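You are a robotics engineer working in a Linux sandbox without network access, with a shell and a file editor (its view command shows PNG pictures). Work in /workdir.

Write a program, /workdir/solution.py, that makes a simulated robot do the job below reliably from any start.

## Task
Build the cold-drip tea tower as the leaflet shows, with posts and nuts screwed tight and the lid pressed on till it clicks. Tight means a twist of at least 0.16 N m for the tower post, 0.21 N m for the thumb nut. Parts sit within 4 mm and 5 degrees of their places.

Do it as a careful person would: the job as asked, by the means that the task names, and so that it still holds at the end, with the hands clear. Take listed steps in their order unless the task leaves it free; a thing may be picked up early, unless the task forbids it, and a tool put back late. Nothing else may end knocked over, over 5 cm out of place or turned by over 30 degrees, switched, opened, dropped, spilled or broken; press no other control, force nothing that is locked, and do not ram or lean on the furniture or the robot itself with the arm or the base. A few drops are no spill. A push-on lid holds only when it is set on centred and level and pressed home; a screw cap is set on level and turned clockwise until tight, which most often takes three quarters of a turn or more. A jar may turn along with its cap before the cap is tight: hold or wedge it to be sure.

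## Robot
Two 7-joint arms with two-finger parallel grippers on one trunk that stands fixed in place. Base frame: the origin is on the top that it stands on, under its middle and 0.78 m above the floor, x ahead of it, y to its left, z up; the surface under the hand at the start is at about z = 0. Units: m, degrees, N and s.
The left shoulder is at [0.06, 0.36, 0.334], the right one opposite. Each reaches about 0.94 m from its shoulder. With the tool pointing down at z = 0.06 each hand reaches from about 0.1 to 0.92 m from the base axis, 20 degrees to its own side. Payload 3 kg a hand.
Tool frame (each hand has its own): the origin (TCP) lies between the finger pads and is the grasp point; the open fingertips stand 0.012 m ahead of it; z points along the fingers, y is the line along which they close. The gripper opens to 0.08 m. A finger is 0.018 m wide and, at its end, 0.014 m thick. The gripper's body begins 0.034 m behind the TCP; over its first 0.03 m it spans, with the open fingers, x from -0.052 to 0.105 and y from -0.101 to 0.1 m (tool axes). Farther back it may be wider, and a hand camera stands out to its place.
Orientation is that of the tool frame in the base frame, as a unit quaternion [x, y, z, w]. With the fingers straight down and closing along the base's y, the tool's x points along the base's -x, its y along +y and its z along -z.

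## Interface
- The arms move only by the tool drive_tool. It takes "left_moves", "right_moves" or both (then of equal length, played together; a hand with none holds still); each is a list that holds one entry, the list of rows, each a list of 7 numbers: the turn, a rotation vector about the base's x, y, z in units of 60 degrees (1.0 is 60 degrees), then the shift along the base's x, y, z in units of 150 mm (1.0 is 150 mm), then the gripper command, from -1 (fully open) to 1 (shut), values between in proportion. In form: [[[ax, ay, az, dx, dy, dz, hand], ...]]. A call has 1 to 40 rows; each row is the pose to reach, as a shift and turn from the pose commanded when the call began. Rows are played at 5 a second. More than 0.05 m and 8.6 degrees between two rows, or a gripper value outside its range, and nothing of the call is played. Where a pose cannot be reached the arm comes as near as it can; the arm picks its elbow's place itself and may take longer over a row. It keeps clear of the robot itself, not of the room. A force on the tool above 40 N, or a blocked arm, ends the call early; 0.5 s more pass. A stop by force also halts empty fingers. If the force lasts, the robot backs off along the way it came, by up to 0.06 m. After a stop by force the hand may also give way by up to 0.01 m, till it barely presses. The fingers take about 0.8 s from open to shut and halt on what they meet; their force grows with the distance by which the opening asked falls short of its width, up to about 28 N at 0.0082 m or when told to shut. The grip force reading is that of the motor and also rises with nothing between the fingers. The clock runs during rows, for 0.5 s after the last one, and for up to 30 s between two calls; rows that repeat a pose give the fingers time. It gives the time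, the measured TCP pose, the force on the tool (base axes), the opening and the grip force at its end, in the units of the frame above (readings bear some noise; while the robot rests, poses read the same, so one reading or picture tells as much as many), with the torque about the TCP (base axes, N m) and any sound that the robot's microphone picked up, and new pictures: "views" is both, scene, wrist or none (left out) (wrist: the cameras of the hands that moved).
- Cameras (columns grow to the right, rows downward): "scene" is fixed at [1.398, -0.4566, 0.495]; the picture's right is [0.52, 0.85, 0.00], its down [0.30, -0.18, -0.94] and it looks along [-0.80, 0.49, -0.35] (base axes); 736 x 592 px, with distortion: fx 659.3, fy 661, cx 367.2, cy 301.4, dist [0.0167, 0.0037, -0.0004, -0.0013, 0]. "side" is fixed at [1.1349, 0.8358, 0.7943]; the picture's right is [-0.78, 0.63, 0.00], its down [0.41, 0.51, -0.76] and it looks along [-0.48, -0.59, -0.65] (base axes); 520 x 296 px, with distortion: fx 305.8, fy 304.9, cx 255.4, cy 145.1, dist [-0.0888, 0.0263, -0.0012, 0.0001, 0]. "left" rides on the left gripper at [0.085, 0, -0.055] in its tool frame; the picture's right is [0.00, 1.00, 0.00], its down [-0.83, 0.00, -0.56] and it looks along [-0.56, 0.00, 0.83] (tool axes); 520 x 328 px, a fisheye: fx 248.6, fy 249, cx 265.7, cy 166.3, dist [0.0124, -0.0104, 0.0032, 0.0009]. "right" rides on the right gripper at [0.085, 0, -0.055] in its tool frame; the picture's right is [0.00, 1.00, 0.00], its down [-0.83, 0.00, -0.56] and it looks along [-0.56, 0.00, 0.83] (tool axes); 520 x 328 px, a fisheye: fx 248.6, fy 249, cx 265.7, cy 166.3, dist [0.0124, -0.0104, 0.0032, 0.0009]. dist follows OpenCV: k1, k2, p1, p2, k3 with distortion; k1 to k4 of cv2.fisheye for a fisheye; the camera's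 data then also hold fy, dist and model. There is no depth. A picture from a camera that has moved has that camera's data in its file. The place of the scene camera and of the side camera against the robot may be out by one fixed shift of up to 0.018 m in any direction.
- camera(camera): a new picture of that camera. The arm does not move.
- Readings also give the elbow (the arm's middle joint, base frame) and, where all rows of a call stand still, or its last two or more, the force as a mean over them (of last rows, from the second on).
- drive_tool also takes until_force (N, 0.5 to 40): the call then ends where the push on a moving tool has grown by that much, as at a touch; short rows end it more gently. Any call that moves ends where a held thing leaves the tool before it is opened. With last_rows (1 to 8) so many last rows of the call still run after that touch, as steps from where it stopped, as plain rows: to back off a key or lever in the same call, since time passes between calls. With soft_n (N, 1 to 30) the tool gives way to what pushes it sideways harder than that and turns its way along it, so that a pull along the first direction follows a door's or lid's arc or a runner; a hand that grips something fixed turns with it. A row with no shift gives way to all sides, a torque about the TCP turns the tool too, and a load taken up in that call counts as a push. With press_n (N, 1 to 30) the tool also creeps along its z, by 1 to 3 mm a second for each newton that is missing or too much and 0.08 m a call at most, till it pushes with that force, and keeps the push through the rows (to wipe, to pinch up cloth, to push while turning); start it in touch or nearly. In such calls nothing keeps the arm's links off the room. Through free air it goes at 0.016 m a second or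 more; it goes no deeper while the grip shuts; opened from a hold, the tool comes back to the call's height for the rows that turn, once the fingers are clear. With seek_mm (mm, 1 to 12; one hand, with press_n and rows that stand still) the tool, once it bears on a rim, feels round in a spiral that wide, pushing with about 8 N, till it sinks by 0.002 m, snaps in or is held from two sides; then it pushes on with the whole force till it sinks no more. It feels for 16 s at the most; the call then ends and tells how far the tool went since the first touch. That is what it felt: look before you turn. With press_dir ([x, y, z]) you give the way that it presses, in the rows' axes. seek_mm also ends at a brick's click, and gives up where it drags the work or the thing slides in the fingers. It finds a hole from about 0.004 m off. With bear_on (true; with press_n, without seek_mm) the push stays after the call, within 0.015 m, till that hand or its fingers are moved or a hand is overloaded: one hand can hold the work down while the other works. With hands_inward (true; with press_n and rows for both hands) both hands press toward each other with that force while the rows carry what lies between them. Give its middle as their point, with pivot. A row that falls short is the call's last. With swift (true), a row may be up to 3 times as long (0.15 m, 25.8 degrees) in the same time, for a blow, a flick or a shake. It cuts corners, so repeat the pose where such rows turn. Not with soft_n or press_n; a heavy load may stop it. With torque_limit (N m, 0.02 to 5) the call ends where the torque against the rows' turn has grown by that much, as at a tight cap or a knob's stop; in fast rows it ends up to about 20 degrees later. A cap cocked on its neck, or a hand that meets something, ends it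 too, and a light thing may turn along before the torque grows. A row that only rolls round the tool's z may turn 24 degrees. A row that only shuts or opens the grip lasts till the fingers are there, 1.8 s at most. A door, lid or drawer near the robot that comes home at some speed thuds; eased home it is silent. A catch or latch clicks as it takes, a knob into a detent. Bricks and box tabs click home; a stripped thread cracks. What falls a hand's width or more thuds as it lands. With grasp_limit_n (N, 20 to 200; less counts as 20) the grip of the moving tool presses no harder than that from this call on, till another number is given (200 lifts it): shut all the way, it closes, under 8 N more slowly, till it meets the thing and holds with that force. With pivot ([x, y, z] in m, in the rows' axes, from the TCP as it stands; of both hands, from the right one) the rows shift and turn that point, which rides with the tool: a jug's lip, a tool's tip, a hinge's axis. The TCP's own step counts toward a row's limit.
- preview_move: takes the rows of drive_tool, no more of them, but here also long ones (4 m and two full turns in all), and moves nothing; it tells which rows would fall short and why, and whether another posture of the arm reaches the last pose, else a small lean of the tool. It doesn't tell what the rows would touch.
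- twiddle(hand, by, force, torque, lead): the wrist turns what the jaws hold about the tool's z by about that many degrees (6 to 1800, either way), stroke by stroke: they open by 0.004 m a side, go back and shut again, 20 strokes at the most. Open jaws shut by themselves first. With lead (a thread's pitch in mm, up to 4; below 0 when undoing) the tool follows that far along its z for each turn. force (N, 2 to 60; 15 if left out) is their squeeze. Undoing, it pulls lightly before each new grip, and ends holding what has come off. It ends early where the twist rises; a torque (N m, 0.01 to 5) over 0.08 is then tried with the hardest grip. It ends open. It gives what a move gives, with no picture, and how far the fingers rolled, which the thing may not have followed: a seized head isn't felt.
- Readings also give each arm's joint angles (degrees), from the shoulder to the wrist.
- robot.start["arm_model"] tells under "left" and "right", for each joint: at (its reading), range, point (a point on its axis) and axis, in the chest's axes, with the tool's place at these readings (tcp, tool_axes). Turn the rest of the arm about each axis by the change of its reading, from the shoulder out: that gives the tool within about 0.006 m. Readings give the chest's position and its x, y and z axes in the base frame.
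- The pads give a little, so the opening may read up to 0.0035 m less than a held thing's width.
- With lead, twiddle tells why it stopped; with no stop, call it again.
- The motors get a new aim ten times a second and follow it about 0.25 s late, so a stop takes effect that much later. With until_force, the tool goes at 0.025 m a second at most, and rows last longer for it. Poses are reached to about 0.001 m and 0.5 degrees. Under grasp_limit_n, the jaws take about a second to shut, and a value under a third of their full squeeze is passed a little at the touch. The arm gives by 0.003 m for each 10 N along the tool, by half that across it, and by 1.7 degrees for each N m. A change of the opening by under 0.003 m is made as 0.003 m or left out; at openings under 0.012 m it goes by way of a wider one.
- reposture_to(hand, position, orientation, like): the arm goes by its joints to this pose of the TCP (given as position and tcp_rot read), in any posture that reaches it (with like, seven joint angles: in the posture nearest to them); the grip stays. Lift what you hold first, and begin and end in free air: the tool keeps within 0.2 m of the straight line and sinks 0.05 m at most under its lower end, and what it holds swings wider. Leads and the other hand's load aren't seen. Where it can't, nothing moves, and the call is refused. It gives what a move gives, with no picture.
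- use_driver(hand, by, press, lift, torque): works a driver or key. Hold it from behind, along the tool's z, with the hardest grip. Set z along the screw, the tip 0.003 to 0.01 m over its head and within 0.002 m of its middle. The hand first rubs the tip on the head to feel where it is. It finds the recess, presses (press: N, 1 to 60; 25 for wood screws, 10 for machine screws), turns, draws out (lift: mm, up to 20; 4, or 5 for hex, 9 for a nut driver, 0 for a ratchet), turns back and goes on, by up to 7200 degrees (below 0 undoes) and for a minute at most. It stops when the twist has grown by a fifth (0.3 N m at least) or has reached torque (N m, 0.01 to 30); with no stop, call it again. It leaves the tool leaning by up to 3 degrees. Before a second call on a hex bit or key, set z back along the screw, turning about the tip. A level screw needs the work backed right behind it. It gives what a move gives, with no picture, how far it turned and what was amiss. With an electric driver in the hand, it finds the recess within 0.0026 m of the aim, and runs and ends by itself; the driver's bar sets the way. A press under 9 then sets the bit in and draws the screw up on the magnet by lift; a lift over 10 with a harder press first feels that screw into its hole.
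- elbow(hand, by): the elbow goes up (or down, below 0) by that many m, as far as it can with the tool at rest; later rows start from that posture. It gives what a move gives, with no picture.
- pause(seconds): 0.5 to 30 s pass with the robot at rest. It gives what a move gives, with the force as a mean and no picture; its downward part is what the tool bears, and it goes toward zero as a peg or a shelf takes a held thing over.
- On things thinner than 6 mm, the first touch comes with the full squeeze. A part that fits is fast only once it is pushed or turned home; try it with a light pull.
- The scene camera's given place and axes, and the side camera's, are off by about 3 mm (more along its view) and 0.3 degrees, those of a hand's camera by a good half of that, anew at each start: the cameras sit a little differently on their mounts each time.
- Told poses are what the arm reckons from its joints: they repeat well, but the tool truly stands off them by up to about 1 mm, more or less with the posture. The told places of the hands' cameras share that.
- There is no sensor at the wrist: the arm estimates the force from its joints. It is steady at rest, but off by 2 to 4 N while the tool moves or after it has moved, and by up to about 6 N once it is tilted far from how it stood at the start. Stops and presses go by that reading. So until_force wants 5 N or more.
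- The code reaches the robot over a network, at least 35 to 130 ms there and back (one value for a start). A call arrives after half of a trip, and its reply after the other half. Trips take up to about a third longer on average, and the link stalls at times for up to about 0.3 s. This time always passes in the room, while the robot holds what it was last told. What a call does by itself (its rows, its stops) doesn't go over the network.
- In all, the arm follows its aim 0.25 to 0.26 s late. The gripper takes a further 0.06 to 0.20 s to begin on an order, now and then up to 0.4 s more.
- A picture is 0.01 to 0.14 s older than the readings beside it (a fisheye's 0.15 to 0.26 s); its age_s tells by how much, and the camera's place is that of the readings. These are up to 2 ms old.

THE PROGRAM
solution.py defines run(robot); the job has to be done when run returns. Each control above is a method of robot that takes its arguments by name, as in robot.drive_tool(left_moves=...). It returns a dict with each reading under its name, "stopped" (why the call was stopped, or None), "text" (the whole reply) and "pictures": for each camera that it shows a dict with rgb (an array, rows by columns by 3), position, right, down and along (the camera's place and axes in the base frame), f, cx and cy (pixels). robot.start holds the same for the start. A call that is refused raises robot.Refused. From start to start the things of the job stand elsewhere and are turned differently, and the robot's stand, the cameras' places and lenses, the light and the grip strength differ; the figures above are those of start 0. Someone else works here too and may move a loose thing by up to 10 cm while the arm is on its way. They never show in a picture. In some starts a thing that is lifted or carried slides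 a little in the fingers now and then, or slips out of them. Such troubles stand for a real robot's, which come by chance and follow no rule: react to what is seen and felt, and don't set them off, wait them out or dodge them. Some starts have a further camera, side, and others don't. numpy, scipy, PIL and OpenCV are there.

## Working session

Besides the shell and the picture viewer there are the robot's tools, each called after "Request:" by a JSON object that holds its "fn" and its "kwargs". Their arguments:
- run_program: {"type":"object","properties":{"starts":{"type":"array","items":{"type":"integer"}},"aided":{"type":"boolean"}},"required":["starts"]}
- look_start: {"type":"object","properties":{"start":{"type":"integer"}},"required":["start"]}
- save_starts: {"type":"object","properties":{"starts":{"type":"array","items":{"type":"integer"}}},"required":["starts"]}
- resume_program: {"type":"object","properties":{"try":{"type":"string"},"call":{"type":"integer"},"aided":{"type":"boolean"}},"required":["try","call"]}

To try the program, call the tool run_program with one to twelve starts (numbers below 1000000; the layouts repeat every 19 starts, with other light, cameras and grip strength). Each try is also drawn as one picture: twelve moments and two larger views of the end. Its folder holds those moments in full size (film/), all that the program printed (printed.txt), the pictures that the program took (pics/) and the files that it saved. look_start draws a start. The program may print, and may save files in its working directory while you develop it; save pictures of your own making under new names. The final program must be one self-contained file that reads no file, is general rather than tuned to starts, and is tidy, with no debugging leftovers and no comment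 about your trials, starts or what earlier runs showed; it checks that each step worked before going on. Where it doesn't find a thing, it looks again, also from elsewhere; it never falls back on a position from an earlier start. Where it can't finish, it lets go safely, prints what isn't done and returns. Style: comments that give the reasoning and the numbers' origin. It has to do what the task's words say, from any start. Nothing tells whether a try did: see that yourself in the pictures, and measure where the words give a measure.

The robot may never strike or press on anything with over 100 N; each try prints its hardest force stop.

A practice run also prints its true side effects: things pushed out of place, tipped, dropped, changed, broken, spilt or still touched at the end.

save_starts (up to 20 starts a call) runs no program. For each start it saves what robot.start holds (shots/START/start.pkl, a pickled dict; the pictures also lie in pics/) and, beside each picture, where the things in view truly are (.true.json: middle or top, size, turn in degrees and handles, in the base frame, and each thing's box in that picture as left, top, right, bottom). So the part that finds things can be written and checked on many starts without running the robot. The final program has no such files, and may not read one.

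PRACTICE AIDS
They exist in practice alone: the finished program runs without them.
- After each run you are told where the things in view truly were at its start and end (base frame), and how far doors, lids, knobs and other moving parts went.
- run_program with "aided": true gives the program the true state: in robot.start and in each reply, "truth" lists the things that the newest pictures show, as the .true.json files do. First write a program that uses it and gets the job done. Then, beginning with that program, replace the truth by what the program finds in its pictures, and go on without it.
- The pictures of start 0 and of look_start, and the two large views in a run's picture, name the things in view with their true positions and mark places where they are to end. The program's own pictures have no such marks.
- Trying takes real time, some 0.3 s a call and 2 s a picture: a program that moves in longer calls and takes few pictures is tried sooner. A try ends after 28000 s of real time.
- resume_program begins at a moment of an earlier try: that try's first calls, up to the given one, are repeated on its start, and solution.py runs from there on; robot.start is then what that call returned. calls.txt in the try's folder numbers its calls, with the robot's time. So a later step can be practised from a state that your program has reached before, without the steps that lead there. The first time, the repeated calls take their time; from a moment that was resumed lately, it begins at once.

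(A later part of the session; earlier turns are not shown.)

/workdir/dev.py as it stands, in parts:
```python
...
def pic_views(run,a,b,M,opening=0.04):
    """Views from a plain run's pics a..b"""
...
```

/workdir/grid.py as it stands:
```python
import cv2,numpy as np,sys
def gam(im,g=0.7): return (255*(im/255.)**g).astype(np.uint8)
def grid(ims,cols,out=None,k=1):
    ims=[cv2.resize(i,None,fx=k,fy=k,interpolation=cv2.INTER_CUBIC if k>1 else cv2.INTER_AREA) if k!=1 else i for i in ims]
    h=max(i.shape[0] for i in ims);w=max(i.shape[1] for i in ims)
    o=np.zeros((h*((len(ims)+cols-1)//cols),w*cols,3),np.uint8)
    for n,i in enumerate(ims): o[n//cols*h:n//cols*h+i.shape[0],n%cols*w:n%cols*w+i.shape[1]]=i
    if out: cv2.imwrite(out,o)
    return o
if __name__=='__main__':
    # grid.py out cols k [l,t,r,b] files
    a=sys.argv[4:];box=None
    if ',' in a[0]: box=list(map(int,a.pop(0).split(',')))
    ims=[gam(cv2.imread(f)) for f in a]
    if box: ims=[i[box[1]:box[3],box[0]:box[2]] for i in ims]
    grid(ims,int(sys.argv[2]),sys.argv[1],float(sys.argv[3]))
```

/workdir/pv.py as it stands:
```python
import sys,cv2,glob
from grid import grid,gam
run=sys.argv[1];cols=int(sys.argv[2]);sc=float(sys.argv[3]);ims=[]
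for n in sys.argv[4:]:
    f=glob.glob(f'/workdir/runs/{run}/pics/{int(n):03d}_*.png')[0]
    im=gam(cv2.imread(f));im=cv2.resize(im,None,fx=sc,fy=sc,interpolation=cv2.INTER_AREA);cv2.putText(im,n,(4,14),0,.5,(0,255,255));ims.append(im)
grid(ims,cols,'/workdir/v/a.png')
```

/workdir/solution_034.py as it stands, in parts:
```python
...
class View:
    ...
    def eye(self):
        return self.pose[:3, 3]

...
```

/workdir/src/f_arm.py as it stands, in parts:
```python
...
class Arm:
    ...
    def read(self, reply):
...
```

Request:
{"fn": "run_program", "kwargs": {"starts": [123,124,125,126,127,128,129,130,131,132,133,134]}}

```text
start 123: the program ran to its end; ended at 1298 s after 585 calls; force stops 0; side effects: none; picture: runs/034_start123/film.png
truly, at the start (base frame, m): tower base middle [0.531, 0.103, 0.017], turned 160.0 degrees; pale shelf middle [0.625, 0.397, 0.018], turned 73.0 degrees; dark shelf middle [0.509, 0.513, 0.013], turned 66.0 degrees; tea carafe middle [0.537, -0.065, 0.031], turned 86.0 degrees; steel funnel middle [0.611, -0.229, 0.014], turned 54.0 degrees; leaf chamber middle [0.447, -0.162, 0.048], turned 91.0 degrees; filter stone middle [0.635, -0.365, 0.019], turned 97.0 degrees; drip spreader middle [0.68, -0.09, 0.009], turned -40.0 degrees; water tank middle [0.445, -0.072, 0.06], turned 91.0 degrees; tower post middle [0.45, -0.287, 0.115], turned 91.0 degrees; thumb nut middle [0.541, 0.235, 0.008], turned 101.0 degrees; tower post middle [0.449, -0.232, 0.115], turned 91.0 degrees; thumb nut middle [0.695, 0.187, 0.008], turned 1.0 degrees; tank lid middle [0.716, -0.202, 0.016], turned 58.0 degrees; linen napkin middle [0.594, -0.552, 0.016], its own corners [[0.579, -0.573, 0.001], [0.607,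 -0.482, 0.001], [0.553, -0.459, 0.024], [0.545, -0.682, 0.002]], 30% lying open; shelf rest middle [0.581, 0.41, 0.006], turned 73.0 degrees
truly, at the end (base frame, m): tower base middle [0.526, 0.099, 0.017], turned 159.0 degrees; pale shelf middle [0.527, 0.099, 0.121], turned -22.0 degrees; dark shelf middle [0.578, 0.178, 0.017], turned -15.0 degrees; tea carafe middle [0.526, 0.1, 0.046], turned -113.0 degrees; steel funnel middle [0.526, 0.1, 0.075], turned 179.0 degrees; leaf chamber middle [0.526, 0.099, 0.141], turned -106.0 degrees; filter stone middle [0.526, 0.101, 0.15], turned 60.0 degrees; drip spreader middle [0.527, 0.099, 0.179], turned 33.0 degrees; water tank middle [0.445, -0.072, 0.06], turned 91.0 degrees; tower post middle [0.601, 0.07, 0.131], turned 23.0 degrees; thumb nut middle [0.541, 0.235, 0.008], turned 101.0 degrees; tower post middle [0.452, 0.128, 0.131], turned -6.0 degrees; thumb nut middle [0.695, 0.187, 0.008], turned 1.0 degrees; tank lid middle [0.716, -0.202, 0.016], turned 58.0 degrees; tasting bowl middle [0.29, 0.54, 0.015], turned 90.0 degrees
Setback: the dark shelf has slipped out of the left hand.
Setback: no hand can get the dark shelf to its place.
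Setback: no hand can get the dark shelf to its place.
Setback: no hand can get the dark shelf to its place.
Setback: no hand can get the dark shelf to its place.
Setback: no hand can get the dark shelf to its place.
Not done: fit the dark shelf, fit the thumb nut, fit the thumb nut, fit the water tank, fit the tank lid.

start 124: the program ran to its end; ended at 1450 s after 768 calls; force stops 0; side effects: none; picture: runs/034_start124/film.png
truly, at the start (base frame, m): tower base middle [0.572, 0.063, 0.017], turned -165.0 degrees; pale shelf middle [0.642, 0.406, 0.018], turned -85.0 degrees; dark shelf middle [0.521, 0.478, 0.015], turned -73.0 degrees; tea carafe middle [0.627, -0.1, 0.031], turned 116.0 degrees; steel funnel middle [0.688, -0.217, 0.014], turned -174.0 degrees; leaf chamber middle [0.592, -0.251, 0.036], turned -133.0 degrees; filter stone middle [0.654, -0.426, 0.019], turned 142.0 degrees; drip spreader middle [0.738, 0.017, 0.009], turned -81.0 degrees; water tank middle [0.529, -0.406, 0.052], turned 178.0 degrees; tower post middle [0.524, -0.302, 0.115], turned 96.0 degrees; thumb nut middle [0.749, 0.089, 0.008], turned -51.0 degrees; tower post middle [0.518, -0.248, 0.115], turned 96.0 degrees; thumb nut middle [0.721, 0.231, 0.008], turned 7.0 degrees; tank lid middle [0.704, -0.318, 0.016], turned -160.0 degrees; teapot lid middle [0.297, 0.182, 0.116], turned 150.0 degrees; parts block middle [0.513, -0.193, 0.017], turned 96.0 degrees
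truly, at the end (base frame, m): tower base middle [0.572, 0.064, 0.017], turned -168.0 degrees; pale shelf middle [0.573, 0.064, 0.121], turned -168.0 degrees; dark shelf middle [0.572, 0.064, 0.221], turned -168.0 degrees; tea carafe middle [0.572, 0.065, 0.046], turned -61.0 degrees; steel funnel middle [0.572, 0.063, 0.075], turned -171.0 degrees; leaf chamber middle [0.573, 0.064, 0.141], turned 113.0 degrees; filter stone middle [0.573, 0.065, 0.15], turned 167.0 degrees; drip spreader middle [0.573, 0.065, 0.179], turned -138.0 degrees; water tank middle [0.572, 0.064, 0.253], turned -142.0 degrees; tower post middle [0.494, 0.047, 0.131], turned 86.0 degrees; thumb nut middle [0.494, 0.047, 0.235], turned -106.0 degrees; tower post middle [0.651, 0.081, 0.131], turned 36.0 degrees; thumb nut middle [0.65, 0.081, 0.235], turned 164.0 degrees; tank lid middle [0.572, 0.064, 0.315], turned 46.0 degrees; tasting bowl middle [0.34, 0.54, 0.015], turned 90.0 degrees
Setback: the tower post has slipped out of the right hand.
The tea tower is built.

start 125: the program ran to its end; ended at 1359 s after 709 calls; force stops 0; side effects: none; picture: runs/034_start125/film.png
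truly, at the start (base frame, m): tower base middle [0.528, 0.136, 0.017], turned 84.0 degrees; pale shelf middle [0.629, 0.423, 0.017], turned -106.0 degrees; dark shelf middle [0.494, 0.489, 0.014], turned -79.0 degrees; tea carafe middle [0.597, -0.104, 0.031], turned 109.0 degrees; steel funnel middle [0.553, -0.224, 0.014], turned 107.0 degrees; leaf chamber middle [0.445, -0.187, 0.048], turned 92.0 degrees; filter stone middle [0.625, -0.367, 0.019], turned 147.0 degrees; drip spreader middle [0.661, -0.244, 0.009], turned 127.0 degrees; water tank middle [0.393, 0.006, 0.052], turned -173.0 degrees; tower post middle [0.448, -0.312, 0.115], turned 92.0 degrees; thumb nut middle [0.527, -0.134, 0.008], turned -79.0 degrees; tower post middle [0.447, -0.257, 0.115], turned 92.0 degrees; thumb nut middle [0.658, 0.217, 0.008], turned 131.0 degrees; tank lid middle [0.654, 0.001, 0.016], turned 45.0 degrees; linen napkin middle [0.594, -0.552, 0.016], its own corners [[0.579, -0.573, 0.001], [0.607, -0.482, 0.001], [0.553, -0.459, 0.024], [0.545, -0.682, 0.002]], 30% lying open; shelf rest middle [0.55, 0.37, 0.006], turned 90.0 degrees
truly, at the end (base frame, m): tower base middle [0.531, 0.133, 0.017], turned 81.0 degrees; pale shelf middle [0.531, 0.133, 0.121], turned -99.0 degrees; dark shelf middle [0.531, 0.134, 0.221], turned 81.0 degrees; tea carafe middle [0.532, 0.133, 0.046], turned 145.0 degrees; steel funnel middle [0.532, 0.134, 0.075], turned -17.0 degrees; leaf chamber middle [0.531, 0.133, 0.141], turned -138.0 degrees; filter stone middle [0.531, 0.133, 0.15], turned -85.0 degrees; drip spreader middle [0.532, 0.135, 0.179], turned 13.0 degrees; water tank middle [0.531, 0.133, 0.253], turned -66.0 degrees; tower post middle [0.544, 0.212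, 0.131], turned -154.0 degrees; thumb nut middle [0.518, 0.054, 0.235], turned 70.0 degrees; tower post middle [0.518, 0.054, 0.131], turned -178.0 degrees; thumb nut middle [0.544, 0.212, 0.235], turned 160.0 degrees; tank lid middle [0.531, 0.133, 0.313], turned 65.0 degrees; tasting bowl middle [0.29, 0.54, 0.015], turned 90.0 degrees
The tea tower is built.

start 126: the program ran to its end; ended at 1730 s after 859 calls; force stops 0; side effects: none; picture: runs/034_start126/film.png
truly, at the start (base frame, m): tower base middle [0.605, 0.115, 0.017], turned 92.0 degrees; pale shelf middle [0.638, 0.372, 0.018], turned 99.0 degrees; dark shelf middle [0.549, 0.358, 0.018], turned 99.0 degrees; tea carafe middle [0.378, -0.017, 0.031], turned 58.0 degrees; steel funnel middle [0.676, -0.318, 0.014], turned 124.0 degrees; leaf chamber middle [0.611, -0.35, 0.027], turned 64.0 degrees; filter stone middle [0.453, -0.432, 0.019], turned 87.0 degrees; drip spreader middle [0.706, -0.198, 0.009], turned -111.0 degrees; water tank middle [0.638, -0.108, 0.033], turned 133.0 degrees; tower post middle [0.498, -0.311, 0.115], turned 83.0 degrees; thumb nut middle [0.736, -0.022, 0.008], turned 33.0 degrees; tower post middle [0.504, -0.256, 0.115], turned 83.0 degrees; thumb nut middle [0.732, 0.368, 0.008], turned 48.0 degrees; tank lid middle [0.711, -0.101, 0.016], turned 174.0 degrees; shelf rest middle [0.594, 0.365, 0.006], turned 99.0 degrees; parts block middle [0.51, -0.202, 0.017], turned 83.0 degrees
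truly, at the end (base frame, m): tower base middle [0.6, 0.112, 0.017], turned 88.0 degrees; pale shelf middle [0.601, 0.113, 0.121], turned 89.0 degrees; dark shelf middle [0.6, 0.111, 0.221], turned 88.0 degrees; tea carafe middle [0.6, 0.112, 0.046], turned 65.0 degrees; steel funnel middle [0.6, 0.113, 0.075], turned -143.0 degrees; leaf chamber middle [0.601, 0.113, 0.141], turned 45.0 degrees; filter stone middle [0.601, 0.114, 0.15], turned 52.0 degrees; drip spreader middle [0.601, 0.113, 0.179], turned 149.0 degrees; water tank middle [0.601, 0.112, 0.253], turned 163.0 degrees; tower post middle [0.603, 0.192, 0.131], turned 89.0 degrees; thumb nut middle [0.598, 0.032, 0.235], turned 59.0 degrees; tower post middle [0.598, 0.032, 0.131], turned 166.0 degrees; thumb nut middle [0.603, 0.192, 0.235], turned 86.0 degrees; tank lid middle [0.601, 0.112, 0.313], turned 65.0 degrees; tasting bowl middle [0.34, 0.54, 0.015], turned 90.0 degrees
Setback: the leaf chamber is not where it was.
The tea tower is built.

start 127: the program ran to its end; ended at 2000 s after 938 calls; force stops 0; side effects: none; picture: runs/034_start127/film.png
truly, at the start (base frame, m): tower base middle [0.662, 0.253, 0.017], turned -101.0 degrees; pale shelf middle [0.701, 0.563, 0.018], turned -77.0 degrees; dark shelf middle [0.587, 0.511, 0.016], turned -93.0 degrees; tea carafe middle [0.788, 0.02, 0.031], turned 125.0 degrees; steel funnel middle [0.761, -0.09, 0.014], turned 125.0 degrees; leaf chamber middle [0.608, -0.294, 0.036], turned -81.0 degrees; filter stone middle [0.732, -0.212, 0.019], turned 48.0 degrees; drip spreader middle [0.521, 0.11, 0.009], turned 32.0 degrees; water tank middle [0.641, 0.023, 0.06], turned 90.0 degrees; tower post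 middle [0.64, -0.192, 0.115], turned 90.0 degrees; thumb nut middle [0.636, 0.104, 0.008], turned 169.0 degrees; tower post middle [0.64, -0.137, 0.115], turned 90.0 degrees; thumb nut middle [0.777, 0.134, 0.008], turned -149.0 degrees; tank lid middle [0.81, -0.207, 0.016], turned 173.0 degrees; leaflet middle [0.378, -0.209, 0.133], turned 87.0 degrees; parts block middle [0.64, -0.082, 0.017], turned 90.0 degrees
truly, at the end (base frame, m): tower base middle [0.654, 0.254, 0.017], turned -104.0 degrees; pale shelf middle [0.655, 0.254, 0.121], turned -104.0 degrees; dark shelf middle [0.655, 0.254, 0.221], turned 76.0 degrees; tea carafe middle [0.654, 0.253, 0.046], turned 126.0 degrees; steel funnel middle [0.654, 0.253, 0.075], turned 106.0 degrees; leaf chamber middle [0.654, 0.253, 0.141], turned 123.0 degrees; filter stone middle [0.655, 0.254, 0.15], turned -122.0 degrees; drip spreader middle [0.653, 0.254, 0.179], turned 69.0 degrees; water tank middle [0.655, 0.254, 0.253], turned -89.0 degrees; tower post middle [0.673, 0.331, 0.131], turned 59.0 degrees; thumb nut middle [0.635, 0.176, 0.235], turned -46.0 degrees; tower post middle [0.635, 0.176, 0.131], turned -74.0 degrees; thumb nut middle [0.673, 0.331, 0.235], turned 122.0 degrees; tank lid middle [0.655, 0.254, 0.313], turned 16.0 degrees; tasting bowl middle [0.44, 0.64, 0.015], turned 90.0 degrees; tasting bowl middle [0.3, 0.55, 0.015], turned 90.0 degrees
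Setback: the dark shelf is not where it was.
Setback: the left hand met something beside the dark shelf.
The tea tower is built.

start 128: the program ran to its end; ended at 1369 s after 742 calls; force stops 0; side effects: none; picture: runs/034_start128/film.png
truly, at the start (base frame, m): tower base middle [0.72, 0.195, 0.017], turned 90.0 degrees; pale shelf middle [0.71, 0.467, 0.018], turned -80.0 degrees; dark shelf middle [0.582, 0.532, 0.015], turned 95.0 degrees; tea carafe middle [0.543, 0.162, 0.031], turned 17.0 degrees; steel funnel middle [0.658, -0.235, 0.014], turned 59.0 degrees; leaf chamber middle [0.604, -0.023, 0.036], turned -7.0 degrees; filter stone middle [0.68, -0.123, 0.019], turned -128.0 degrees; drip spreader middle [0.801, -0.107, 0.009], turned -134.0 degrees; water tank middle [0.534, 0.054, 0.06], turned 90.0 degrees; tower post middle [0.533, -0.161, 0.115], turned 90.0 degrees; thumb nut middle [0.557, 0.331, 0.008], turned -59.0 degrees; tower post middle [0.533, -0.106, 0.115], turned 90.0 degrees; thumb nut middle [0.716, -0.003, 0.008], turned -73.0 degrees; tank lid middle [0.773, -0.227, 0.016], turned 86.0 degrees; teapot lid middle [0.347, 0.281, 0.116], turned 150.0 degrees; parts block middle [0.533, -0.051, 0.017], turned 90.0 degrees
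truly, at the end (base frame, m): tower base middle [0.719, 0.198, 0.017], turned 89.0 degrees; pale shelf middle [0.719, 0.199, 0.121], turned -91.0 degrees; dark shelf middle [0.719, 0.198, 0.221], turned -91.0 degrees; tea carafe middle [0.719, 0.198, 0.046], turned 27.0 degrees; steel funnel middle [0.719, 0.198, 0.075], turned -67.0 degrees; leaf chamber middle [0.719, 0.198, 0.141], turned -139.0 degrees; filter stone middle [0.719, 0.199, 0.15], turned 126.0 degrees; drip spreader middle [0.718, 0.198, 0.179], turned 162.0 degrees; water tank middle [0.72, 0.198, 0.253], turned 71.0 degrees; tower post middle [0.717, 0.118, 0.131], turned 45.0 degrees; thumb nut middle [0.72, 0.278, 0.235], turned 60.0 degrees; tower post middle [0.72, 0.278, 0.131], turned 129.0 degrees; thumb nut middle [0.717, 0.118, 0.235], turned 167.0 degrees; tank lid middle [0.72, 0.198, 0.313], turned 138.0 degrees; tasting bowl middle [0.39, 0.64, 0.015], turned 90.0 degrees; tasting bowl middle [0.25, 0.55, 0.015], turned 90.0 degrees
The tea tower is built.

start 129: the program ran to its end; ended at 1510 s after 746 calls; force stops 0; side effects: none; picture: runs/034_start129/film.png
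truly, at the start (base frame, m): tower base middle [0.533, 0.096, 0.017], turned 100.0 degrees; pale shelf middle [0.69, 0.439, 0.014], turned -77.0 degrees; dark shelf middle [0.561, 0.45, 0.017], turned 107.0 degrees; tea carafe middle [0.618, -0.115, 0.031], turned 87.0 degrees; steel funnel middle [0.634, -0.207, 0.014], turned -101.0 degrees; leaf chamber middle [0.495, -0.179, 0.048], turned 88.0 degrees; filter stone middle [0.496, -0.422, 0.019], turned 176.0 degrees; drip spreader middle [0.636, -0.34, 0.009], turned 133.0 degrees; water tank middle [0.499, -0.089, 0.06], turned 88.0 degrees; tower post middle [0.49, -0.304, 0.115], turned 88.0 degrees; thumb nut middle [0.734, 0.266, 0.008], turned 135.0 degrees; tower post middle [0.492, -0.249, 0.115], turned 88.0 degrees; thumb nut middle [0.606, 0.273, 0.008], turned 85.0 degrees; tank lid middle [0.769, -0.173, 0.016], turned 82.0 degrees; parts block middle [0.494, -0.194, 0.017], turned 88.0 degrees; teapot lid middle [0.297, 0.181, 0.116], turned 150.0 degrees
truly, at the end (base frame, m): tower base middle [0.534, 0.097, 0.017], turned 97.0 degrees; pale shelf middle [0.535, 0.098, 0.121], turned -83.0 degrees; dark shelf middle [0.535, 0.097, 0.221], turned 97.0 degrees; tea carafe middle [0.536, 0.097, 0.046], turned 55.0 degrees; steel funnel middle [0.534, 0.098, 0.075], turned 179.0 degrees; leaf chamber middle [0.535, 0.098, 0.141], turned 23.0 degrees; filter stone middle [0.536, 0.098, 0.15], turned 161.0 degrees; drip spreader middle [0.536, 0.098, 0.179], turned 71.0 degrees; water tank middle [0.535, 0.098, 0.253], turned 146.0 degrees; tower post middle [0.525, 0.177, 0.131], turned 87.0 degrees; thumb nut middle [0.525, 0.176, 0.235], turned 123.0 degrees; tower post middle [0.544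, 0.018, 0.131], turned 107.0 degrees; thumb nut middle [0.544, 0.018, 0.235], turned 143.0 degrees; tank lid middle [0.535, 0.098, 0.313], turned -67.0 degrees; tasting bowl middle [0.34, 0.54, 0.015], turned 90.0 degrees
Setback: the pale shelf has slipped out of the left hand.
The tea tower is built.

start 130: the program ran to its end; ended at 2596 s after 1170 calls; force stops 0; side effects: none; picture: runs/034_start130/film.png
truly, at the start (base frame, m): tower base middle [0.665, 0.016, 0.017], turned 93.0 degrees; pale shelf middle [0.791, 0.222, 0.015], turned 89.0 degrees; dark shelf middle [0.596, 0.385, 0.012], turned -92.0 degrees; tea carafe middle [0.71, -0.15, 0.031], turned 93.0 degrees; steel funnel middle [0.714, -0.279, 0.014], turned 99.0 degrees; leaf chamber middle [0.792, -0.024, 0.036], turned 90.0 degrees; filter stone middle [0.704, -0.355, 0.019], turned 78.0 degrees; drip spreader middle [0.833, -0.257, 0.009], turned -60.0 degrees; water tank middle [0.475, -0.061, 0.052], turned -168.0 degrees; tower post middle [0.59, -0.385, 0.115], turned 83.0 degrees; thumb nut middle [0.646, 0.182, 0.008], turned -102.0 degrees; tower post middle [0.597, -0.33, 0.115], turned 83.0 degrees; thumb nut middle [0.85, 0.169, 0.008], turned -96.0 degrees; tank lid middle [0.817, -0.161, 0.016], turned 2.0 degrees; teapot lid middle [0.397, 0.131, 0.116], turned 150.0 degrees; dark teapot middle [0.4, 0.13, 0.053], turned 150.0 degrees
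truly, at the end (base frame, m): tower base middle [0.666, 0.015, 0.017], turned 91.0 degrees; pale shelf middle [0.667, 0.016, 0.121], turned 91.0 degrees; dark shelf middle [0.666, 0.016, 0.221], turned 91.0 degrees; tea carafe middle [0.666, 0.015, 0.046], turned 46.0 degrees; steel funnel middle [0.665, 0.016, 0.075], turned 153.0 degrees; leaf chamber middle [0.667, 0.017, 0.141], turned 20.0 degrees; filter stone middle [0.666, 0.016, 0.15], turned -176.0 degrees; drip spreader middle [0.666, 0.016, 0.179], turned 103.0 degrees; water tank middle [0.667, 0.015, 0.253], turned 165.0 degrees; tower post middle [0.668, -0.065, 0.131], turned 109.0 degrees; thumb nut middle [0.664, 0.095, 0.235], turned -93.0 degrees; tower post middle [0.664, 0.095, 0.131], turned 92.0 degrees; thumb nut middle [0.668, -0.065, 0.235], turned 123.0 degrees; tank lid middle [0.667, 0.015, 0.313], turned 10.0 degrees; tasting bowl middle [0.44, 0.49, 0.015], turned 90.0 degrees; leaflet middle [0.43, -0.36, 0.133], turned 90.0 degrees
Setback: the leaf chamber has slipped out of the right hand.
Setback: the thumb nut is not where it was.
Setback: the tank lid has slipped out of the right hand.
Setback: the drip spreader has slipped out of the right hand.
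Setback: the drip spreader has slipped out of the right hand.
Setback: the left hand met something beside the dark shelf.
Setback: the dark shelf has slipped out of the left hand.
The tea tower is built.

start 131: the program ran to its end; ended at 1580 s after 809 calls; force stops 0; side effects: none; picture: runs/034_start131/film.png
truly, at the start (base frame, m): tower base middle [0.62, 0.09, 0.017], turned 90.0 degrees; pale shelf middle [0.693, 0.419, 0.018], turned 98.0 degrees; dark shelf middle [0.588, 0.326, 0.017], turned 92.0 degrees; tea carafe middle [0.744, 0.174, 0.031], turned 153.0 degrees; steel funnel middle [0.622, -0.387, 0.014], turned -167.0 degrees; leaf chamber middle [0.54, -0.35, 0.036], turned -89.0 degrees; filter stone middle [0.75, 0.028, 0.019], turned 58.0 degrees; drip spreader middle [0.642, -0.177, 0.009], turned -160.0 degrees; water tank middle [0.682, -0.082, 0.029], turned -91.0 degrees; tower post middle [0.539, -0.291, 0.115], turned 89.0 degrees; thumb nut middle [0.513, 0.016, 0.008], turned -169.0 degrees; tower post middle [0.54, -0.236, 0.115], turned 89.0 degrees; thumb nut middle [0.521, 0.275, 0.008], turned -24.0 degrees; tank lid middle [0.778, -0.215, 0.016], turned -31.0 degrees; teapot lid middle [0.347, 0.182, 0.116], turned 150.0 degrees; dark teapot middle [0.35, 0.18, 0.053], turned 150.0 degrees
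truly, at the end (base frame, m): tower base middle [0.618, 0.091, 0.017], turned 87.0 degrees; pale shelf middle [0.619, 0.091, 0.121], turned 88.0 degrees; dark shelf middle [0.619, 0.09, 0.221], turned 87.0 degrees; tea carafe middle [0.618, 0.091, 0.046], turned 105.0 degrees; steel funnel middle [0.618, 0.092, 0.075], turned -157.0 degrees; leaf chamber middle [0.619, 0.092, 0.141], turned -126.0 degrees; filter stone middle [0.618, 0.092, 0.15], turned -115.0 degrees; drip spreader middle [0.62, 0.093, 0.179], turned -64.0 degrees; water tank middle [0.619, 0.091, 0.253], turned -86.0 degrees; tower post middle [0.622, 0.171, 0.131], turned 29.0 degrees; thumb nut middle [0.615, 0.011, 0.235], turned -23.0 degrees; tower post middle [0.615, 0.011, 0.131], turned 129.0 degrees; thumb nut middle [0.622, 0.171, 0.235], turned -31.0 degrees; tank lid middle [0.619, 0.091, 0.315], turned -150.0 degrees; tasting bowl middle [0.39, 0.54, 0.015], turned 90.0 degrees; leaflet middle [0.342, -0.335, 0.133], turned 89.0 degrees
Setback: the tea carafe is not where it was.
The tea tower is built.

start 132: the program ran to its end; ended at 1432 s after 764 calls; force stops 0; side effects: none; picture: runs/034_start132/film.png
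truly, at the start (base frame, m): tower base middle [0.565, 0.045, 0.017], turned 92.0 degrees; pale shelf middle [0.677, 0.287, 0.016], turned 62.0 degrees; dark shelf middle [0.516, 0.304, 0.015], turned -68.0 degrees; tea carafe middle [0.627, -0.117, 0.031], turned -81.0 degrees; steel funnel middle [0.635, -0.29, 0.014], turned -81.0 degrees; leaf chamber middle [0.438, -0.061, 0.036], turned -178.0 degrees; filter stone middle [0.641, -0.438, 0.019], turned 19.0 degrees; drip spreader middle [0.745, -0.341, 0.009], turned 73.0 degrees; water tank middle [0.639, -0.221, 0.03], turned -99.0 degrees; tower post middle [0.493, -0.367, 0.115], turned 83.0 degrees; thumb nut middle [0.745, 0.105, 0.008], turned 147.0 degrees; tower post middle [0.499, -0.312, 0.115], turned 83.0 degrees; thumb nut middle [0.746, 0.038, 0.008], turned -136.0 degrees; tank lid middle [0.738, -0.156, 0.016], turned 71.0 degrees; teapot lid middle [0.297, 0.132, 0.116], turned 150.0 degrees; leaflet middle [0.28, -0.363, 0.133], turned 85.0 degrees
truly, at the end (base frame, m): tower base middle [0.553, 0.044, 0.017], turned 96.0 degrees; pale shelf middle [0.553, 0.044, 0.121], turned -83.0 degrees; dark shelf middle [0.553, 0.044, 0.221], turned -84.0 degrees; tea carafe middle [0.552, 0.044, 0.046], turned -114.0 degrees; steel funnel middle [0.553, 0.045, 0.075], turned -87.0 degrees; leaf chamber middle [0.553, 0.045, 0.141], turned -29.0 degrees; filter stone middle [0.553, 0.045, 0.15], turned 103.0 degrees; drip spreader middle [0.553, 0.045, 0.179], turned -10.0 degrees; water tank middle [0.554, 0.044, 0.253], turned 69.0 degrees; tower post middle [0.544, 0.123, 0.131], turned -89.0 degrees; thumb nut middle [0.561, -0.035, 0.235], turned -89.0 degrees; tower post middle [0.561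, -0.036, 0.131], turned -98.0 degrees; thumb nut middle [0.544, 0.123, 0.235], turned -62.0 degrees; tank lid middle [0.554, 0.044, 0.315], turned -65.0 degrees; tasting bowl middle [0.34, 0.49, 0.015], turned 90.0 degrees; leaflet middle [0.28, -0.363, 0.133], turned 85.0 degrees
The tea tower is built.

start 133: the program ran to its end; ended at 1706 s after 818 calls; force stops 0; side effects: none; picture: runs/034_start133/film.png
truly, at the start (base frame, m): tower base middle [0.569, 0.23, 0.017], turned 91.0 degrees; pale shelf middle [0.666, 0.594, 0.014], turned -83.0 degrees; dark shelf middle [0.545, 0.492, 0.018], turned 102.0 degrees; tea carafe middle [0.692, 0.027, 0.031], turned -177.0 degrees; steel funnel middle [0.667, -0.208, 0.014], turned -31.0 degrees; leaf chamber middle [0.588, 0.089, 0.027], turned -62.0 degrees; filter stone middle [0.513, -0.256, 0.019], turned -36.0 degrees; drip spreader middle [0.729, 0.145, 0.009], turned -107.0 degrees; water tank middle [0.43, 0.118, 0.052], turned 12.0 degrees; tower post middle [0.52, -0.16, 0.115], turned 90.0 degrees; thumb nut middle [0.714, 0.356, 0.008], turned 61.0 degrees; tower post middle [0.52, -0.105, 0.115], turned 90.0 degrees; thumb nut middle [0.683, 0.232, 0.008], turned -174.0 degrees; tank lid middle [0.713, -0.1, 0.016], turned 147.0 degrees; teapot lid middle [0.297, 0.331, 0.116], turned 150.0 degrees; dark teapot middle [0.3, 0.33, 0.053], turned 150.0 degrees
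truly, at the end (base frame, m): tower base middle [0.58, 0.217, 0.017], turned 80.0 degrees; pale shelf middle [0.58, 0.218, 0.121], turned -100.0 degrees; dark shelf middle [0.58, 0.218, 0.221], turned 80.0 degrees; tea carafe middle [0.58, 0.218, 0.046], turned -34.0 degrees; steel funnel middle [0.581, 0.219, 0.075], turned -98.0 degrees; leaf chamber middle [0.58, 0.219, 0.141], turned 101.0 degrees; filter stone middle [0.58, 0.22, 0.15], turned -159.0 degrees; drip spreader middle [0.58, 0.219, 0.179], turned 140.0 degrees; water tank middle [0.579, 0.218, 0.253], turned 65.0 degrees; tower post middle [0.594, 0.296, 0.131], turned -69.0 degrees; thumb nut middle [0.594, 0.296, 0.235], turned 147.0 degrees; tower post middle [0.567, 0.139, 0.131], turned 169.0 degrees; thumb nut middle [0.567, 0.139, 0.235], turned 9.0 degrees; tank lid middle [0.579, 0.217, 0.315], turned 4.0 degrees; tasting bowl middle [0.34, 0.69, 0.015], turned 90.0 degrees; tasting bowl middle [0.38, 0.54, 0.015], turned 90.0 degrees
Setback: the tea carafe is not where it was.
The tea tower is built.

start 134: the program ran to its end; ended at 3421 s after 1375 calls; force stops 0; side effects: tower nut1 on the floor; picture: runs/034_start134/film.png
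truly, at the start (base frame, m): tower base middle [0.507, 0.082, 0.017], turned 91.0 degrees; pale shelf middle [0.625, 0.354, 0.018], turned -91.0 degrees; dark shelf middle [0.473, 0.312, 0.014], turned 60.0 degrees; tea carafe middle [0.654, -0.069, 0.031], turned -161.0 degrees; steel funnel middle [0.565, -0.21, 0.014], turned 129.0 degrees; leaf chamber middle [0.47, -0.185, 0.048], turned 90.0 degrees; filter stone middle [0.606, -0.368, 0.019], turned -63.0 degrees; drip spreader middle [0.481, -0.445, 0.009], turned -84.0 degrees; water tank middle [0.574, -0.073, 0.029], turned 95.0 degrees; tower post middle [0.47, -0.31, 0.115], turned 90.0 degrees; thumb nut middle [0.625, 0.036, 0.008], turned 25.0 degrees; tower post middle [0.47, -0.255, 0.115], turned 90.0 degrees; thumb nut middle [0.711, -0.005, 0.008], turned -70.0 degrees; tank lid middle [0.68, -0.189, 0.016], turned 46.0 degrees; shelf rest middle [0.55, 0.37, 0.006], turned 90.0 degrees; linen napkin middle [0.594, -0.552, 0.016], its own corners [[0.579, -0.573, 0.001], [0.607, -0.482, 0.001], [0.553, -0.459, 0.024], [0.545, -0.682, 0.002]], 30% lying open
truly, at the end (base frame, m): tower base middle [0.517, 0.062, 0.017], turned 76.0 degrees; pale shelf middle [0.517, 0.062, 0.121], turned -104.0 degrees; dark shelf middle [0.517, 0.062, 0.221], turned 76.0 degrees; tea carafe middle [0.517, 0.062, 0.046], turned 113.0 degrees; steel funnel middle [0.518, 0.063, 0.075], turned 29.0 degrees; leaf chamber middle [0.516, 0.063, 0.141], turned 78.0 degrees; filter stone middle [0.516, 0.062, 0.15], turned 40.0 degrees; drip spreader middle [0.517, 0.064, 0.179], turned -103.0 degrees; water tank middle [0.575, -0.082, 0.03], turned 98.0 degrees; tower post middle [0.536, 0.14, 0.131], turned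 -30.0 degrees; thumb nut middle [0.499, -0.016, 0.235], turned -15.0 degrees; tower post middle [0.499, -0.016, 0.131], turned -88.0 degrees; thumb nut middle [0.084, -0.277, -0.767], turned -165.0 degrees; tank lid middle [0.68, -0.189, 0.016], turned 46.0 degrees; tasting bowl middle [0.29, 0.54, 0.015], turned 90.0 degrees; leaflet middle [0.263, -0.356, 0.133], turned 101.0 degrees
Setback: the thumb nut has slipped out of the left hand.
Setback: the thumb nut is not where it was.
Setback: the thumb nut is not where it was.
Setback: the thumb nut is not where it was.
Setback: the thumb nut is not where it was.
Setback: the thumb nut is not where it was.
Setback: the thumb nut is not where it was.
Not done: fit the thumb nut, fit the water tank, fit the tank lid.
```

```bash
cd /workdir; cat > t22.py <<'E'
from dev import *
M={'left':np.eye(4),'right':np.eye(4)}
for r,a,b in (('034_start123',425,490),('034_start134',560,760)):
  print('; '.join(f"{v.n}{v.side[0]} {','.join('%.0f'%x for x in v.tool[:3,3]*1000)}" for v in pic_views(r,a,b,M) if v.tool[2,3]<.36 or r[-1]=='3'))
E
python t22.py
```

```text
427r 681,-90,101; 429r 681,-90,41; 434r 681,-90,80; 437r 526,99,309; 439r 527,99,209; 442r 527,100,190; 445r 527,99,246; 451l 506,513,105; 453l 505,513,46; 459l 505,513,86; 466r 413,-170,389; 468r 653,-310,329; 470r 653,-10,330; 472r 480,32,329; 474r 407,-71,390; 476r 459,-361,389; 478r 667,-221,329; 481l 413,490,389; 484l 653,630,329; 486l 653,330,329; 488l 541,227,388; 490l 407,269,389
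560r 518,-161,137; 562r 523,-156,137; 565l 517,20,331; 567l 502,11,331; 570l 509,1,331; 572l 523,11,331; 575r 571,-65,234; 577r 565,-70,234; 580r 579,-84,274; 582r 614,-75,105; 586r 713,-531,329; 588r 713,-231,330; 590r 601,-128,330; 597r 727,-320,329; 602l 713,409,329; 610l 727,320,329; 615r 466,-80,276; 617r 536,-119,222; 619r 575,-79,102; 622l 596,113,239; 625l 461,28,295; 627l 557,-42,280; 629l 596,28,266; 632r 501,-12,331; 634r 494,-21,330; 636r 509,-30,330; 638r 515,-20,330; 641r 570,-66,275; 643r 565,-70,235; 646r 579,-84,274; 648r 613,-75,106; 651r 640,-282,96; 653r 640,-280,34; 658r 641,-279,74; 661r 501,-4,289; 663r 500,-3,269; 666r 500,-3,250; 670r 500,-3,310; 676r 501,-4,249; 682r 499,-4,249; 688r 496,-4,248; 694r 501,-6,247; 700r 495,-6,246; 706r 495,-8,245; 712r 498,-12,244; 719r 497,-13,244; 725r 492,-14,242; 731r 498,-15,243; 739r 497,-16,302; 757l 539,148,335; 759l 526,134,335
```

```bash
cd /workdir && cat src/f_arm.py; grep -n "class Obstacles" -A48 src/e_reach.py
```

```text
# ---------------------------------------------------------------- moving an arm

WIDE_OPEN = 0.08
Stance = namedtuple("Stance", "cost tool joints")


class Arm:
    """One arm: its readings, what it holds, and the ways to move it."""
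    ROW_TIME, ROW_TURN, ROWS = 0.2, 8.0, 40     # what drive_tool allows, with a little to spare

    def __init__(self, robot, side):
        self.robot, self.side = robot, side
        chest = frame(robot.start["chest position"], robot.start["chest axes"])
        self.linkage = Linkage(robot.start["arm_model"][side], chest)
        self.mount = np.eye(4)      # the camera's true pose in its told frame
        self.asked = WIDE_OPEN      # the opening last asked for
        self.load = None            # the thing in the fingers
        self.hold = None            # and its pose in the tool frame
        self.source = None          # a stance in which it can be lowered if all else fails
        self.dead_ends = []         # postures to which no way was found
        self.sounds = ""            # what was heard during this arm's moves with the present part
        self.read(robot.start)

    def read(self, reply):
        def own(name):
            return np.array(reply[f"{self.side}_{name}"])
        self.reply = reply
        self.tool = frame(own("position"), Rotation.from_quat(own("tcp_rot")).as_matrix().T)
        self.joints, self.opening = own("joint angles"), float(own("grip_width"))
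        self.sounds += reply.get("heard") or ""
        if self.load:
            self.load.pose = self.tool @ self.hold
            if self.opening < 0.003 or "left the tool" in (reply["stopped"] or ""):     # no part is that thin
                lost, self.load = self.load, None
                raise Failed(f"the {lost.name} has slipped out of the {self.side} hand")

    def drive(self, poses, openings=None, **options):
        """Play one row for each pose; gives whether the robot stopped early.

        Rows count from the pose last commanded. Counting them from the measured pose instead
        is the same in free air, and under load it keeps the push.
        """
        openings = np.broadcast_to(self.asked if openings is None else openings, len(poses))
        for first in range(0, len(poses), self.ROWS):
            rows = [[*turn_between(self.tool, pose) / 60, *(pose - self.tool)[:3, 3] / 0.15,
                     1 - 2 * opening / WIDE_OPEN]
                    for pose, opening in zip(poses[first:first + self.ROWS], openings[first:])]
            self.read(self.robot.drive_tool(**{f"{self.side}_moves": [np.array(rows).tolist()]}, **options))
            self.asked = openings[first + len(rows) - 1]
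            if self.reply["stopped"]:
                return True
        return False

    def way(self, *goals, speed=0.15):
        """Rows along straight lines through the goals."""
        poses = [self.tool]
        for goal in goals:
            start = poses[-1]
            count = int(1 + max(np.linalg.norm((goal - start)[:3, 3]) / (speed * self.ROW_TIME),
                                np.linalg.norm(turn_between(start, goal)) / self.ROW_TURN))
            poses += [between(start, goal, (k + 1) / count) for k in range(count)]
        return poses[1:]

    def move(self, *goals, speed=0.15, opening=None):
        """Go through free air, and make sure of arriving."""
        stopped = self.drive(self.way(*goals, speed=speed), opening)
        if stopped or np.linalg.norm((goals[-1] - self.tool)[:3, 3]) > 0.012:
            raise Failed(f"the {self.side} hand did not get where it was sent: {self.reply['stopped']}")

    def lower(self, goal):
        """Go the last bit slowly, and stop at once if the hand meets something; gives whether it arrived."""
        for _ in range(2):      # the force estimate can jump by itself
            self.drive(self.way(goal, speed=0.025), until_force=8)
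            if np.linalg.norm((goal - self.tool)[:3, 3]) < 0.003:
                return True
        return False

    def look(self):
        """A picture by a call of its own: one that came with a move could be older than the move's end."""
        self.drive([self.tool], views="wrist")
        return View(self.reply["pictures"][self.side], self.tool, self.opening, self.mount, self.load)

    def set_fingers(self, opening, **options):
        self.drive([self.tool] * 2, opening, **options)

    def grip(self, width, squeeze=200):
        """Shut the fingers on a thing of about that width; a squeeze of 200 N means no limit."""
        self.set_fingers(0, grasp_limit_n=squeeze)
        if not -0.0045 < self.opening - width < 0.003:      # the pads give by up to 3.5 mm
            raise Failed(f"the {self.side} hand closed to {self.opening:.3f} m on a part of {width:.3f} m")

    def stance(self, tools, obstacles, opening, approach=0.08, sweep=()):
        """The cheapest of these tool poses to come straight down on, or None if none is clear.

        sweep lists motions that the tool must be able to follow from there. Narrow gaps,
        joints near their limits, a leaning tool and an elbow turned aside all cost.
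        """
        if not len(tools):
            return None
        tools = np.asarray(tools)
        leans = 180 - tilt_of(tools)
        wrists = ((0, 50), (0, 140), (-90, 90), (90, 90))       # a leaning tool is reached in several ways
        seeds = np.array([(k, swivel, *wrist) for k, lean in enumerate(leans) for swivel in (0, -25, 25, -55, 55)
                          for wrist in (wrists if lean > 25 else wrists[:1])])
        joints, spare = self.linkage.solve(tools[seeds[:, 0]], seeds[:, 1:])
        for posture in self.dead_ends:
            spare[np.abs(joints - posture).max(1) < 15] = -1
        which, joints, spare = seeds[spare > 3, 0], joints[spare > 3], spare[spare > 3]
        if not len(which):
            return None
        column = [shift(z=rise) for rise in spaced(0, approach, 0.027)]
        gap = Obstacles.FAR
        for motions in (column, sweep):
            moved = joints
            for motion in motions:
                moved, left = self.linkage.follow(moved, motion @ tools[which], rounds=4)
                spare = np.minimum(spare, left)
                gap = np.minimum(gap, obstacles.gaps(self.linkage.balls(moved), self.linkage.radii))
        brushes = obstacles.gaps(self.linkage.housing(joints), 0.056) < 0.005      # only the leaflet can be that near
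        costs = ((leans[which] / 40) ** 2 + np.abs(joints[:, 2]) / 100 + 5 * brushes
                 + 4 * np.exp(-spare / 10) + 6 * np.exp(-gap / 0.01))
        best, judged = None, set()
        for k in sorted(np.flatnonzero((spare > 3) & (gap > 0.005)), key=costs.__getitem__):
            if best and costs[k] > best.cost:
                break
            if which[k] not in judged:
                judged.add(which[k])
                fingers, body = obstacles.hand_gaps([*column, *sweep] @ tools[which[k]], opening).min(0)
                cost = costs[k] + 2 * np.exp(-fingers / 0.004) + 6 * np.exp(-body / 0.007)
                if fingers > 0.0005 and body > 0.0035 and (not best or cost < best.cost):
                    best = Stance(cost, tools[which[k]], joints[k])
        return best

    def route(self, stance, obstacles, least_rise, margin):
        """The lowest way to a point above the stance that keeps the margin: a rise and the postures after it."""
        linkage = self.linkage
        hand = np.concatenate([lattice(*(spaced(a, b, 0.025) for a, b in zip(*box[:2])))
                               for box in hand_boxes(self.opening)])
        if self.load:
            hand = np.vstack([hand, apply(self.hold, self.load.shape.cloud[::3])])

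        def clear(joints):
            return ((obstacles.gaps(apply(linkage.tools(joints), hand)) > margin)
                    & (obstacles.gaps(linkage.balls(joints), linkage.radii) > margin / 2))

        def column(tool, joints, least):
            for rise in np.arange(least, 0.42, 0.04):
                if rise:
                    (joints,), spare = linkage.follow(joints, shift(z=rise) @ tool[None])
                    if spare[0] < 0:
                        return
                if clear(joints[None]):
                    yield rise, joints

        def height(way):        # a load that slips out should not fall far
            (first, _), (last, _), (arch, _) = way
            return max(self.tool[2, 3] + first, stance.tool[2, 3] + last) + (first + last) / 5 + np.sqrt(arch) / 20

        hoist = np.array([0, -1, 0, 0, 0, 1, 0])    # shoulder up and wrist down: the tool rises, upright
        arches = [(0, ()), *product((8, 16, 28, 45), ((0.5,), (0.1, 0.9)))]
        ways = product(column(self.tool, self.joints, 0), column(stance.tool, stance.joints, least_rise), arches)
        for (rise, start), (_, end), (arch, shares) in sorted(ways, key=height):
            tops = [np.clip(start + share * (end - start) + arch * hoist, linkage.low + 3, linkage.high - 3)
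                    for share in shares]
            legs = [np.linspace(a, b, 4 + int(np.abs(b - a).max() / 3)) for a, b in pairwise([start, *tops, end])]
            if all(clear(leg[::5]).all() and clear(leg).all() for leg in legs):
                return rise, [joints for leg in legs for joints in self.stops(leg)]
        return None

    def stops(self, leg):
        """Where to stop on a way by the joints: reposture_to lets the tool stray by 0.2 m and sag by 0.05 m."""
        path = self.linkage.tools(leg)[:, :3, 3]
        stray = np.linalg.norm(path - np.linspace(path[0], path[-1], len(path)), axis=1).max()
        if stray < 0.15 and min(path[0, 2], path[-1, 2]) - path[:, 2].min() < 0.03:
            return [leg[-1]]
        return self.stops(leg[:len(leg) // 2 + 1]) + self.stops(leg[len(leg) // 2:])

    def travel(self, stance, obstacles, least_rise=0.0):
        """Rise, then swing by the joints to a point above the stance.

        Going by the joints keeps the elbow in the planned place; rows would let it wander.
        """
        route = self.route(stance, obstacles, least_rise, 0.025) or self.route(stance, obstacles, least_rise, 0.01)
        if not route:
            self.dead_ends.append(stance.joints)
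            raise NoWay(f"there is no clear way for the {self.side} arm")
        rise, postures = route
        if rise:
            self.move(shift(z=rise) @ self.tool)
        for joints in postures:
            self.take_posture(joints)

    def take_posture(self, joints, halvings=3):
        """A swing that the robot refuses is made in halves, and in the end by rows."""
        tool = self.linkage.tools(joints[None])[0]
        try:
            self.read(self.robot.reposture_to(
                hand=self.side, position=tool[:3, 3].tolist(), like=joints.tolist(),
                orientation=Rotation.from_matrix(tool[:3, :3]).as_quat().tolist()))
        except self.robot.Refused:
            if halvings:
                self.take_posture((self.joints + joints) / 2, halvings - 1)
                self.take_posture(joints, halvings - 1)
            else:
                self.move(tool)
        if self.reply["stopped"]:
            raise Failed(f"the {self.side} arm stopped on its way: {self.reply['stopped']}")
83:class Obstacles:
84-    """The table and a cloud of points that the arm has to keep off."""
85-    FAR = 0.05      # gaps wider than this are all the same
86-
87-    def __init__(self, things):
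88-        self.points = np.concatenate([np.zeros((1, 3)), *(thing.cloud() for thing in things)])
89-        self.tree = cKDTree(self.points)
90-
91-    def gaps(self, points, radii=0.0):
92-        """For each row of points or balls, the narrowest gap to the cloud or the table."""
93-        distances = self.tree.query(points, distance_upper_bound=self.FAR + np.max(radii))[0]
94-        return np.minimum((np.minimum(distances, points[..., 2]) - radii).min(-1), self.FAR)
95-
96-    def hand_gaps(self, tools, opening):
97-        """For each tool pose, the gaps at the fingers and at the hand's body."""
98-        low, high = (np.array(side, np.float32) for side in list(zip(*hand_boxes(opening)))[:2])
99-        corners = np.array([lattice(*zip(a, b)) for a, b in zip(low, high)])
100-        gaps = np.empty((len(tools), len(low)))
101-        for gap, tool in zip(gaps, tools):
102-            local = apply(inverse(tool), self.points).astype(np.float32)
103-            local = local[((local > low.min(0) - self.FAR) & (local < high.max(0) + self.FAR)).all(1), None]
104-            outside = np.maximum(np.maximum(low - local, local - high), 0)
105-            gap[:] = np.sqrt(np.einsum("pbk,pbk->pb", outside, outside).min(0, initial=self.FAR ** 2))
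106-            gap[:] = np.minimum(gap, apply(tool, corners)[..., 2].min(1))
107-        return np.stack([gaps[:, :FINGER_BOXES].min(1), gaps[:, FINGER_BOXES:].min(1)], 1)
```

```bash
cd /workdir && cat > t22.py <<'E'
from dev import *
M={'left':np.eye(4),'right':np.eye(4)}
print('; '.join(f"{v.n}{v.side[0]} {','.join('%.0f'%x for x in v.tool[:3,3]*1000)}" for v in pic_views('034_start134',470,525,M)))
E
python t22.py; ls runs/034_start123/pics | grep png | sort -n | sed 's/\.png//; s/_right/R/; s/_left/L/' | awk '{n=$0+0; if(n>=488&&n<=530) printf "%s ",$0}'
```

```text
471r 505,78,251; 475r 472,311,101; 477r 472,311,46; 482r 471,311,80; 485r 506,76,284; 487r 614,85,287; 490r 400,97,287; 492r 506,77,264; 495r 506,77,226; 498r 506,76,286; 504l 711,-7,94; 506l 711,-6,34; 516r 413,-170,390; 519r 653,-310,329; 521r 653,-10,329; 523r 479,32,389; 525r 407,-72,389
488L 490L 492L 494L 496L 499L 501L 504L 509R 512R 514R 516R 518R 520R 522R 525L 527L 529L 
```

```bash
cd /workdir && python pv.py 034_start123 3 0.8 459 499 504 && cp v/a.png v/b.png && python pv.py 034_start134 3 0.8 504 506 521 && python -c "
import cv2,numpy as np
cv2.imwrite('v/a.png',np.vstack([cv2.imread('v/b.png'),cv2.imread('v/a.png')]))"; python - <<'E'
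import glob,json
for r,n in (('034_start134',506),):
    L=open(f'/workdir/runs/{r}/calls.txt').read().split('\n');print(' | '.join(L[n-22:n+8]))
E
```

```text
485 963.0 s reposture_to | 486 965.0 s reposture_to | 487 965.8 s drive_tool | 488 968.4 s reposture_to | 489 969.1 s drive_tool | 490 971.4 s reposture_to | 491 972.9 s drive_tool | 492 975.3 s reposture_to | 493 976.0 s drive_tool | 494 978.9 s reposture_to | 495 979.6 s drive_tool | 496 981.8 s reposture_to | 497 982.6 s drive_tool | 498 984.8 s reposture_to | 499 986.4 s drive_tool | 500 1018.1 s reposture_to | 501 1018.9 s drive_tool | 502 1021.9 s reposture_to | 503 1022.7 s drive_tool | 504 1026.3 s reposture_to | 505 1027.1 s drive_tool | 506 1033.8 s reposture_to | 507 1034.5 s drive_tool | 508 1040.4 s reposture_to | 509 1044.4 s reposture_to | 510 1045.2 s drive_tool | 511 1048.3 s reposture_to | 512 1049.1 s drive_tool | 513 1052.1 s reposture_to | 514 1052.9 s drive_tool
```

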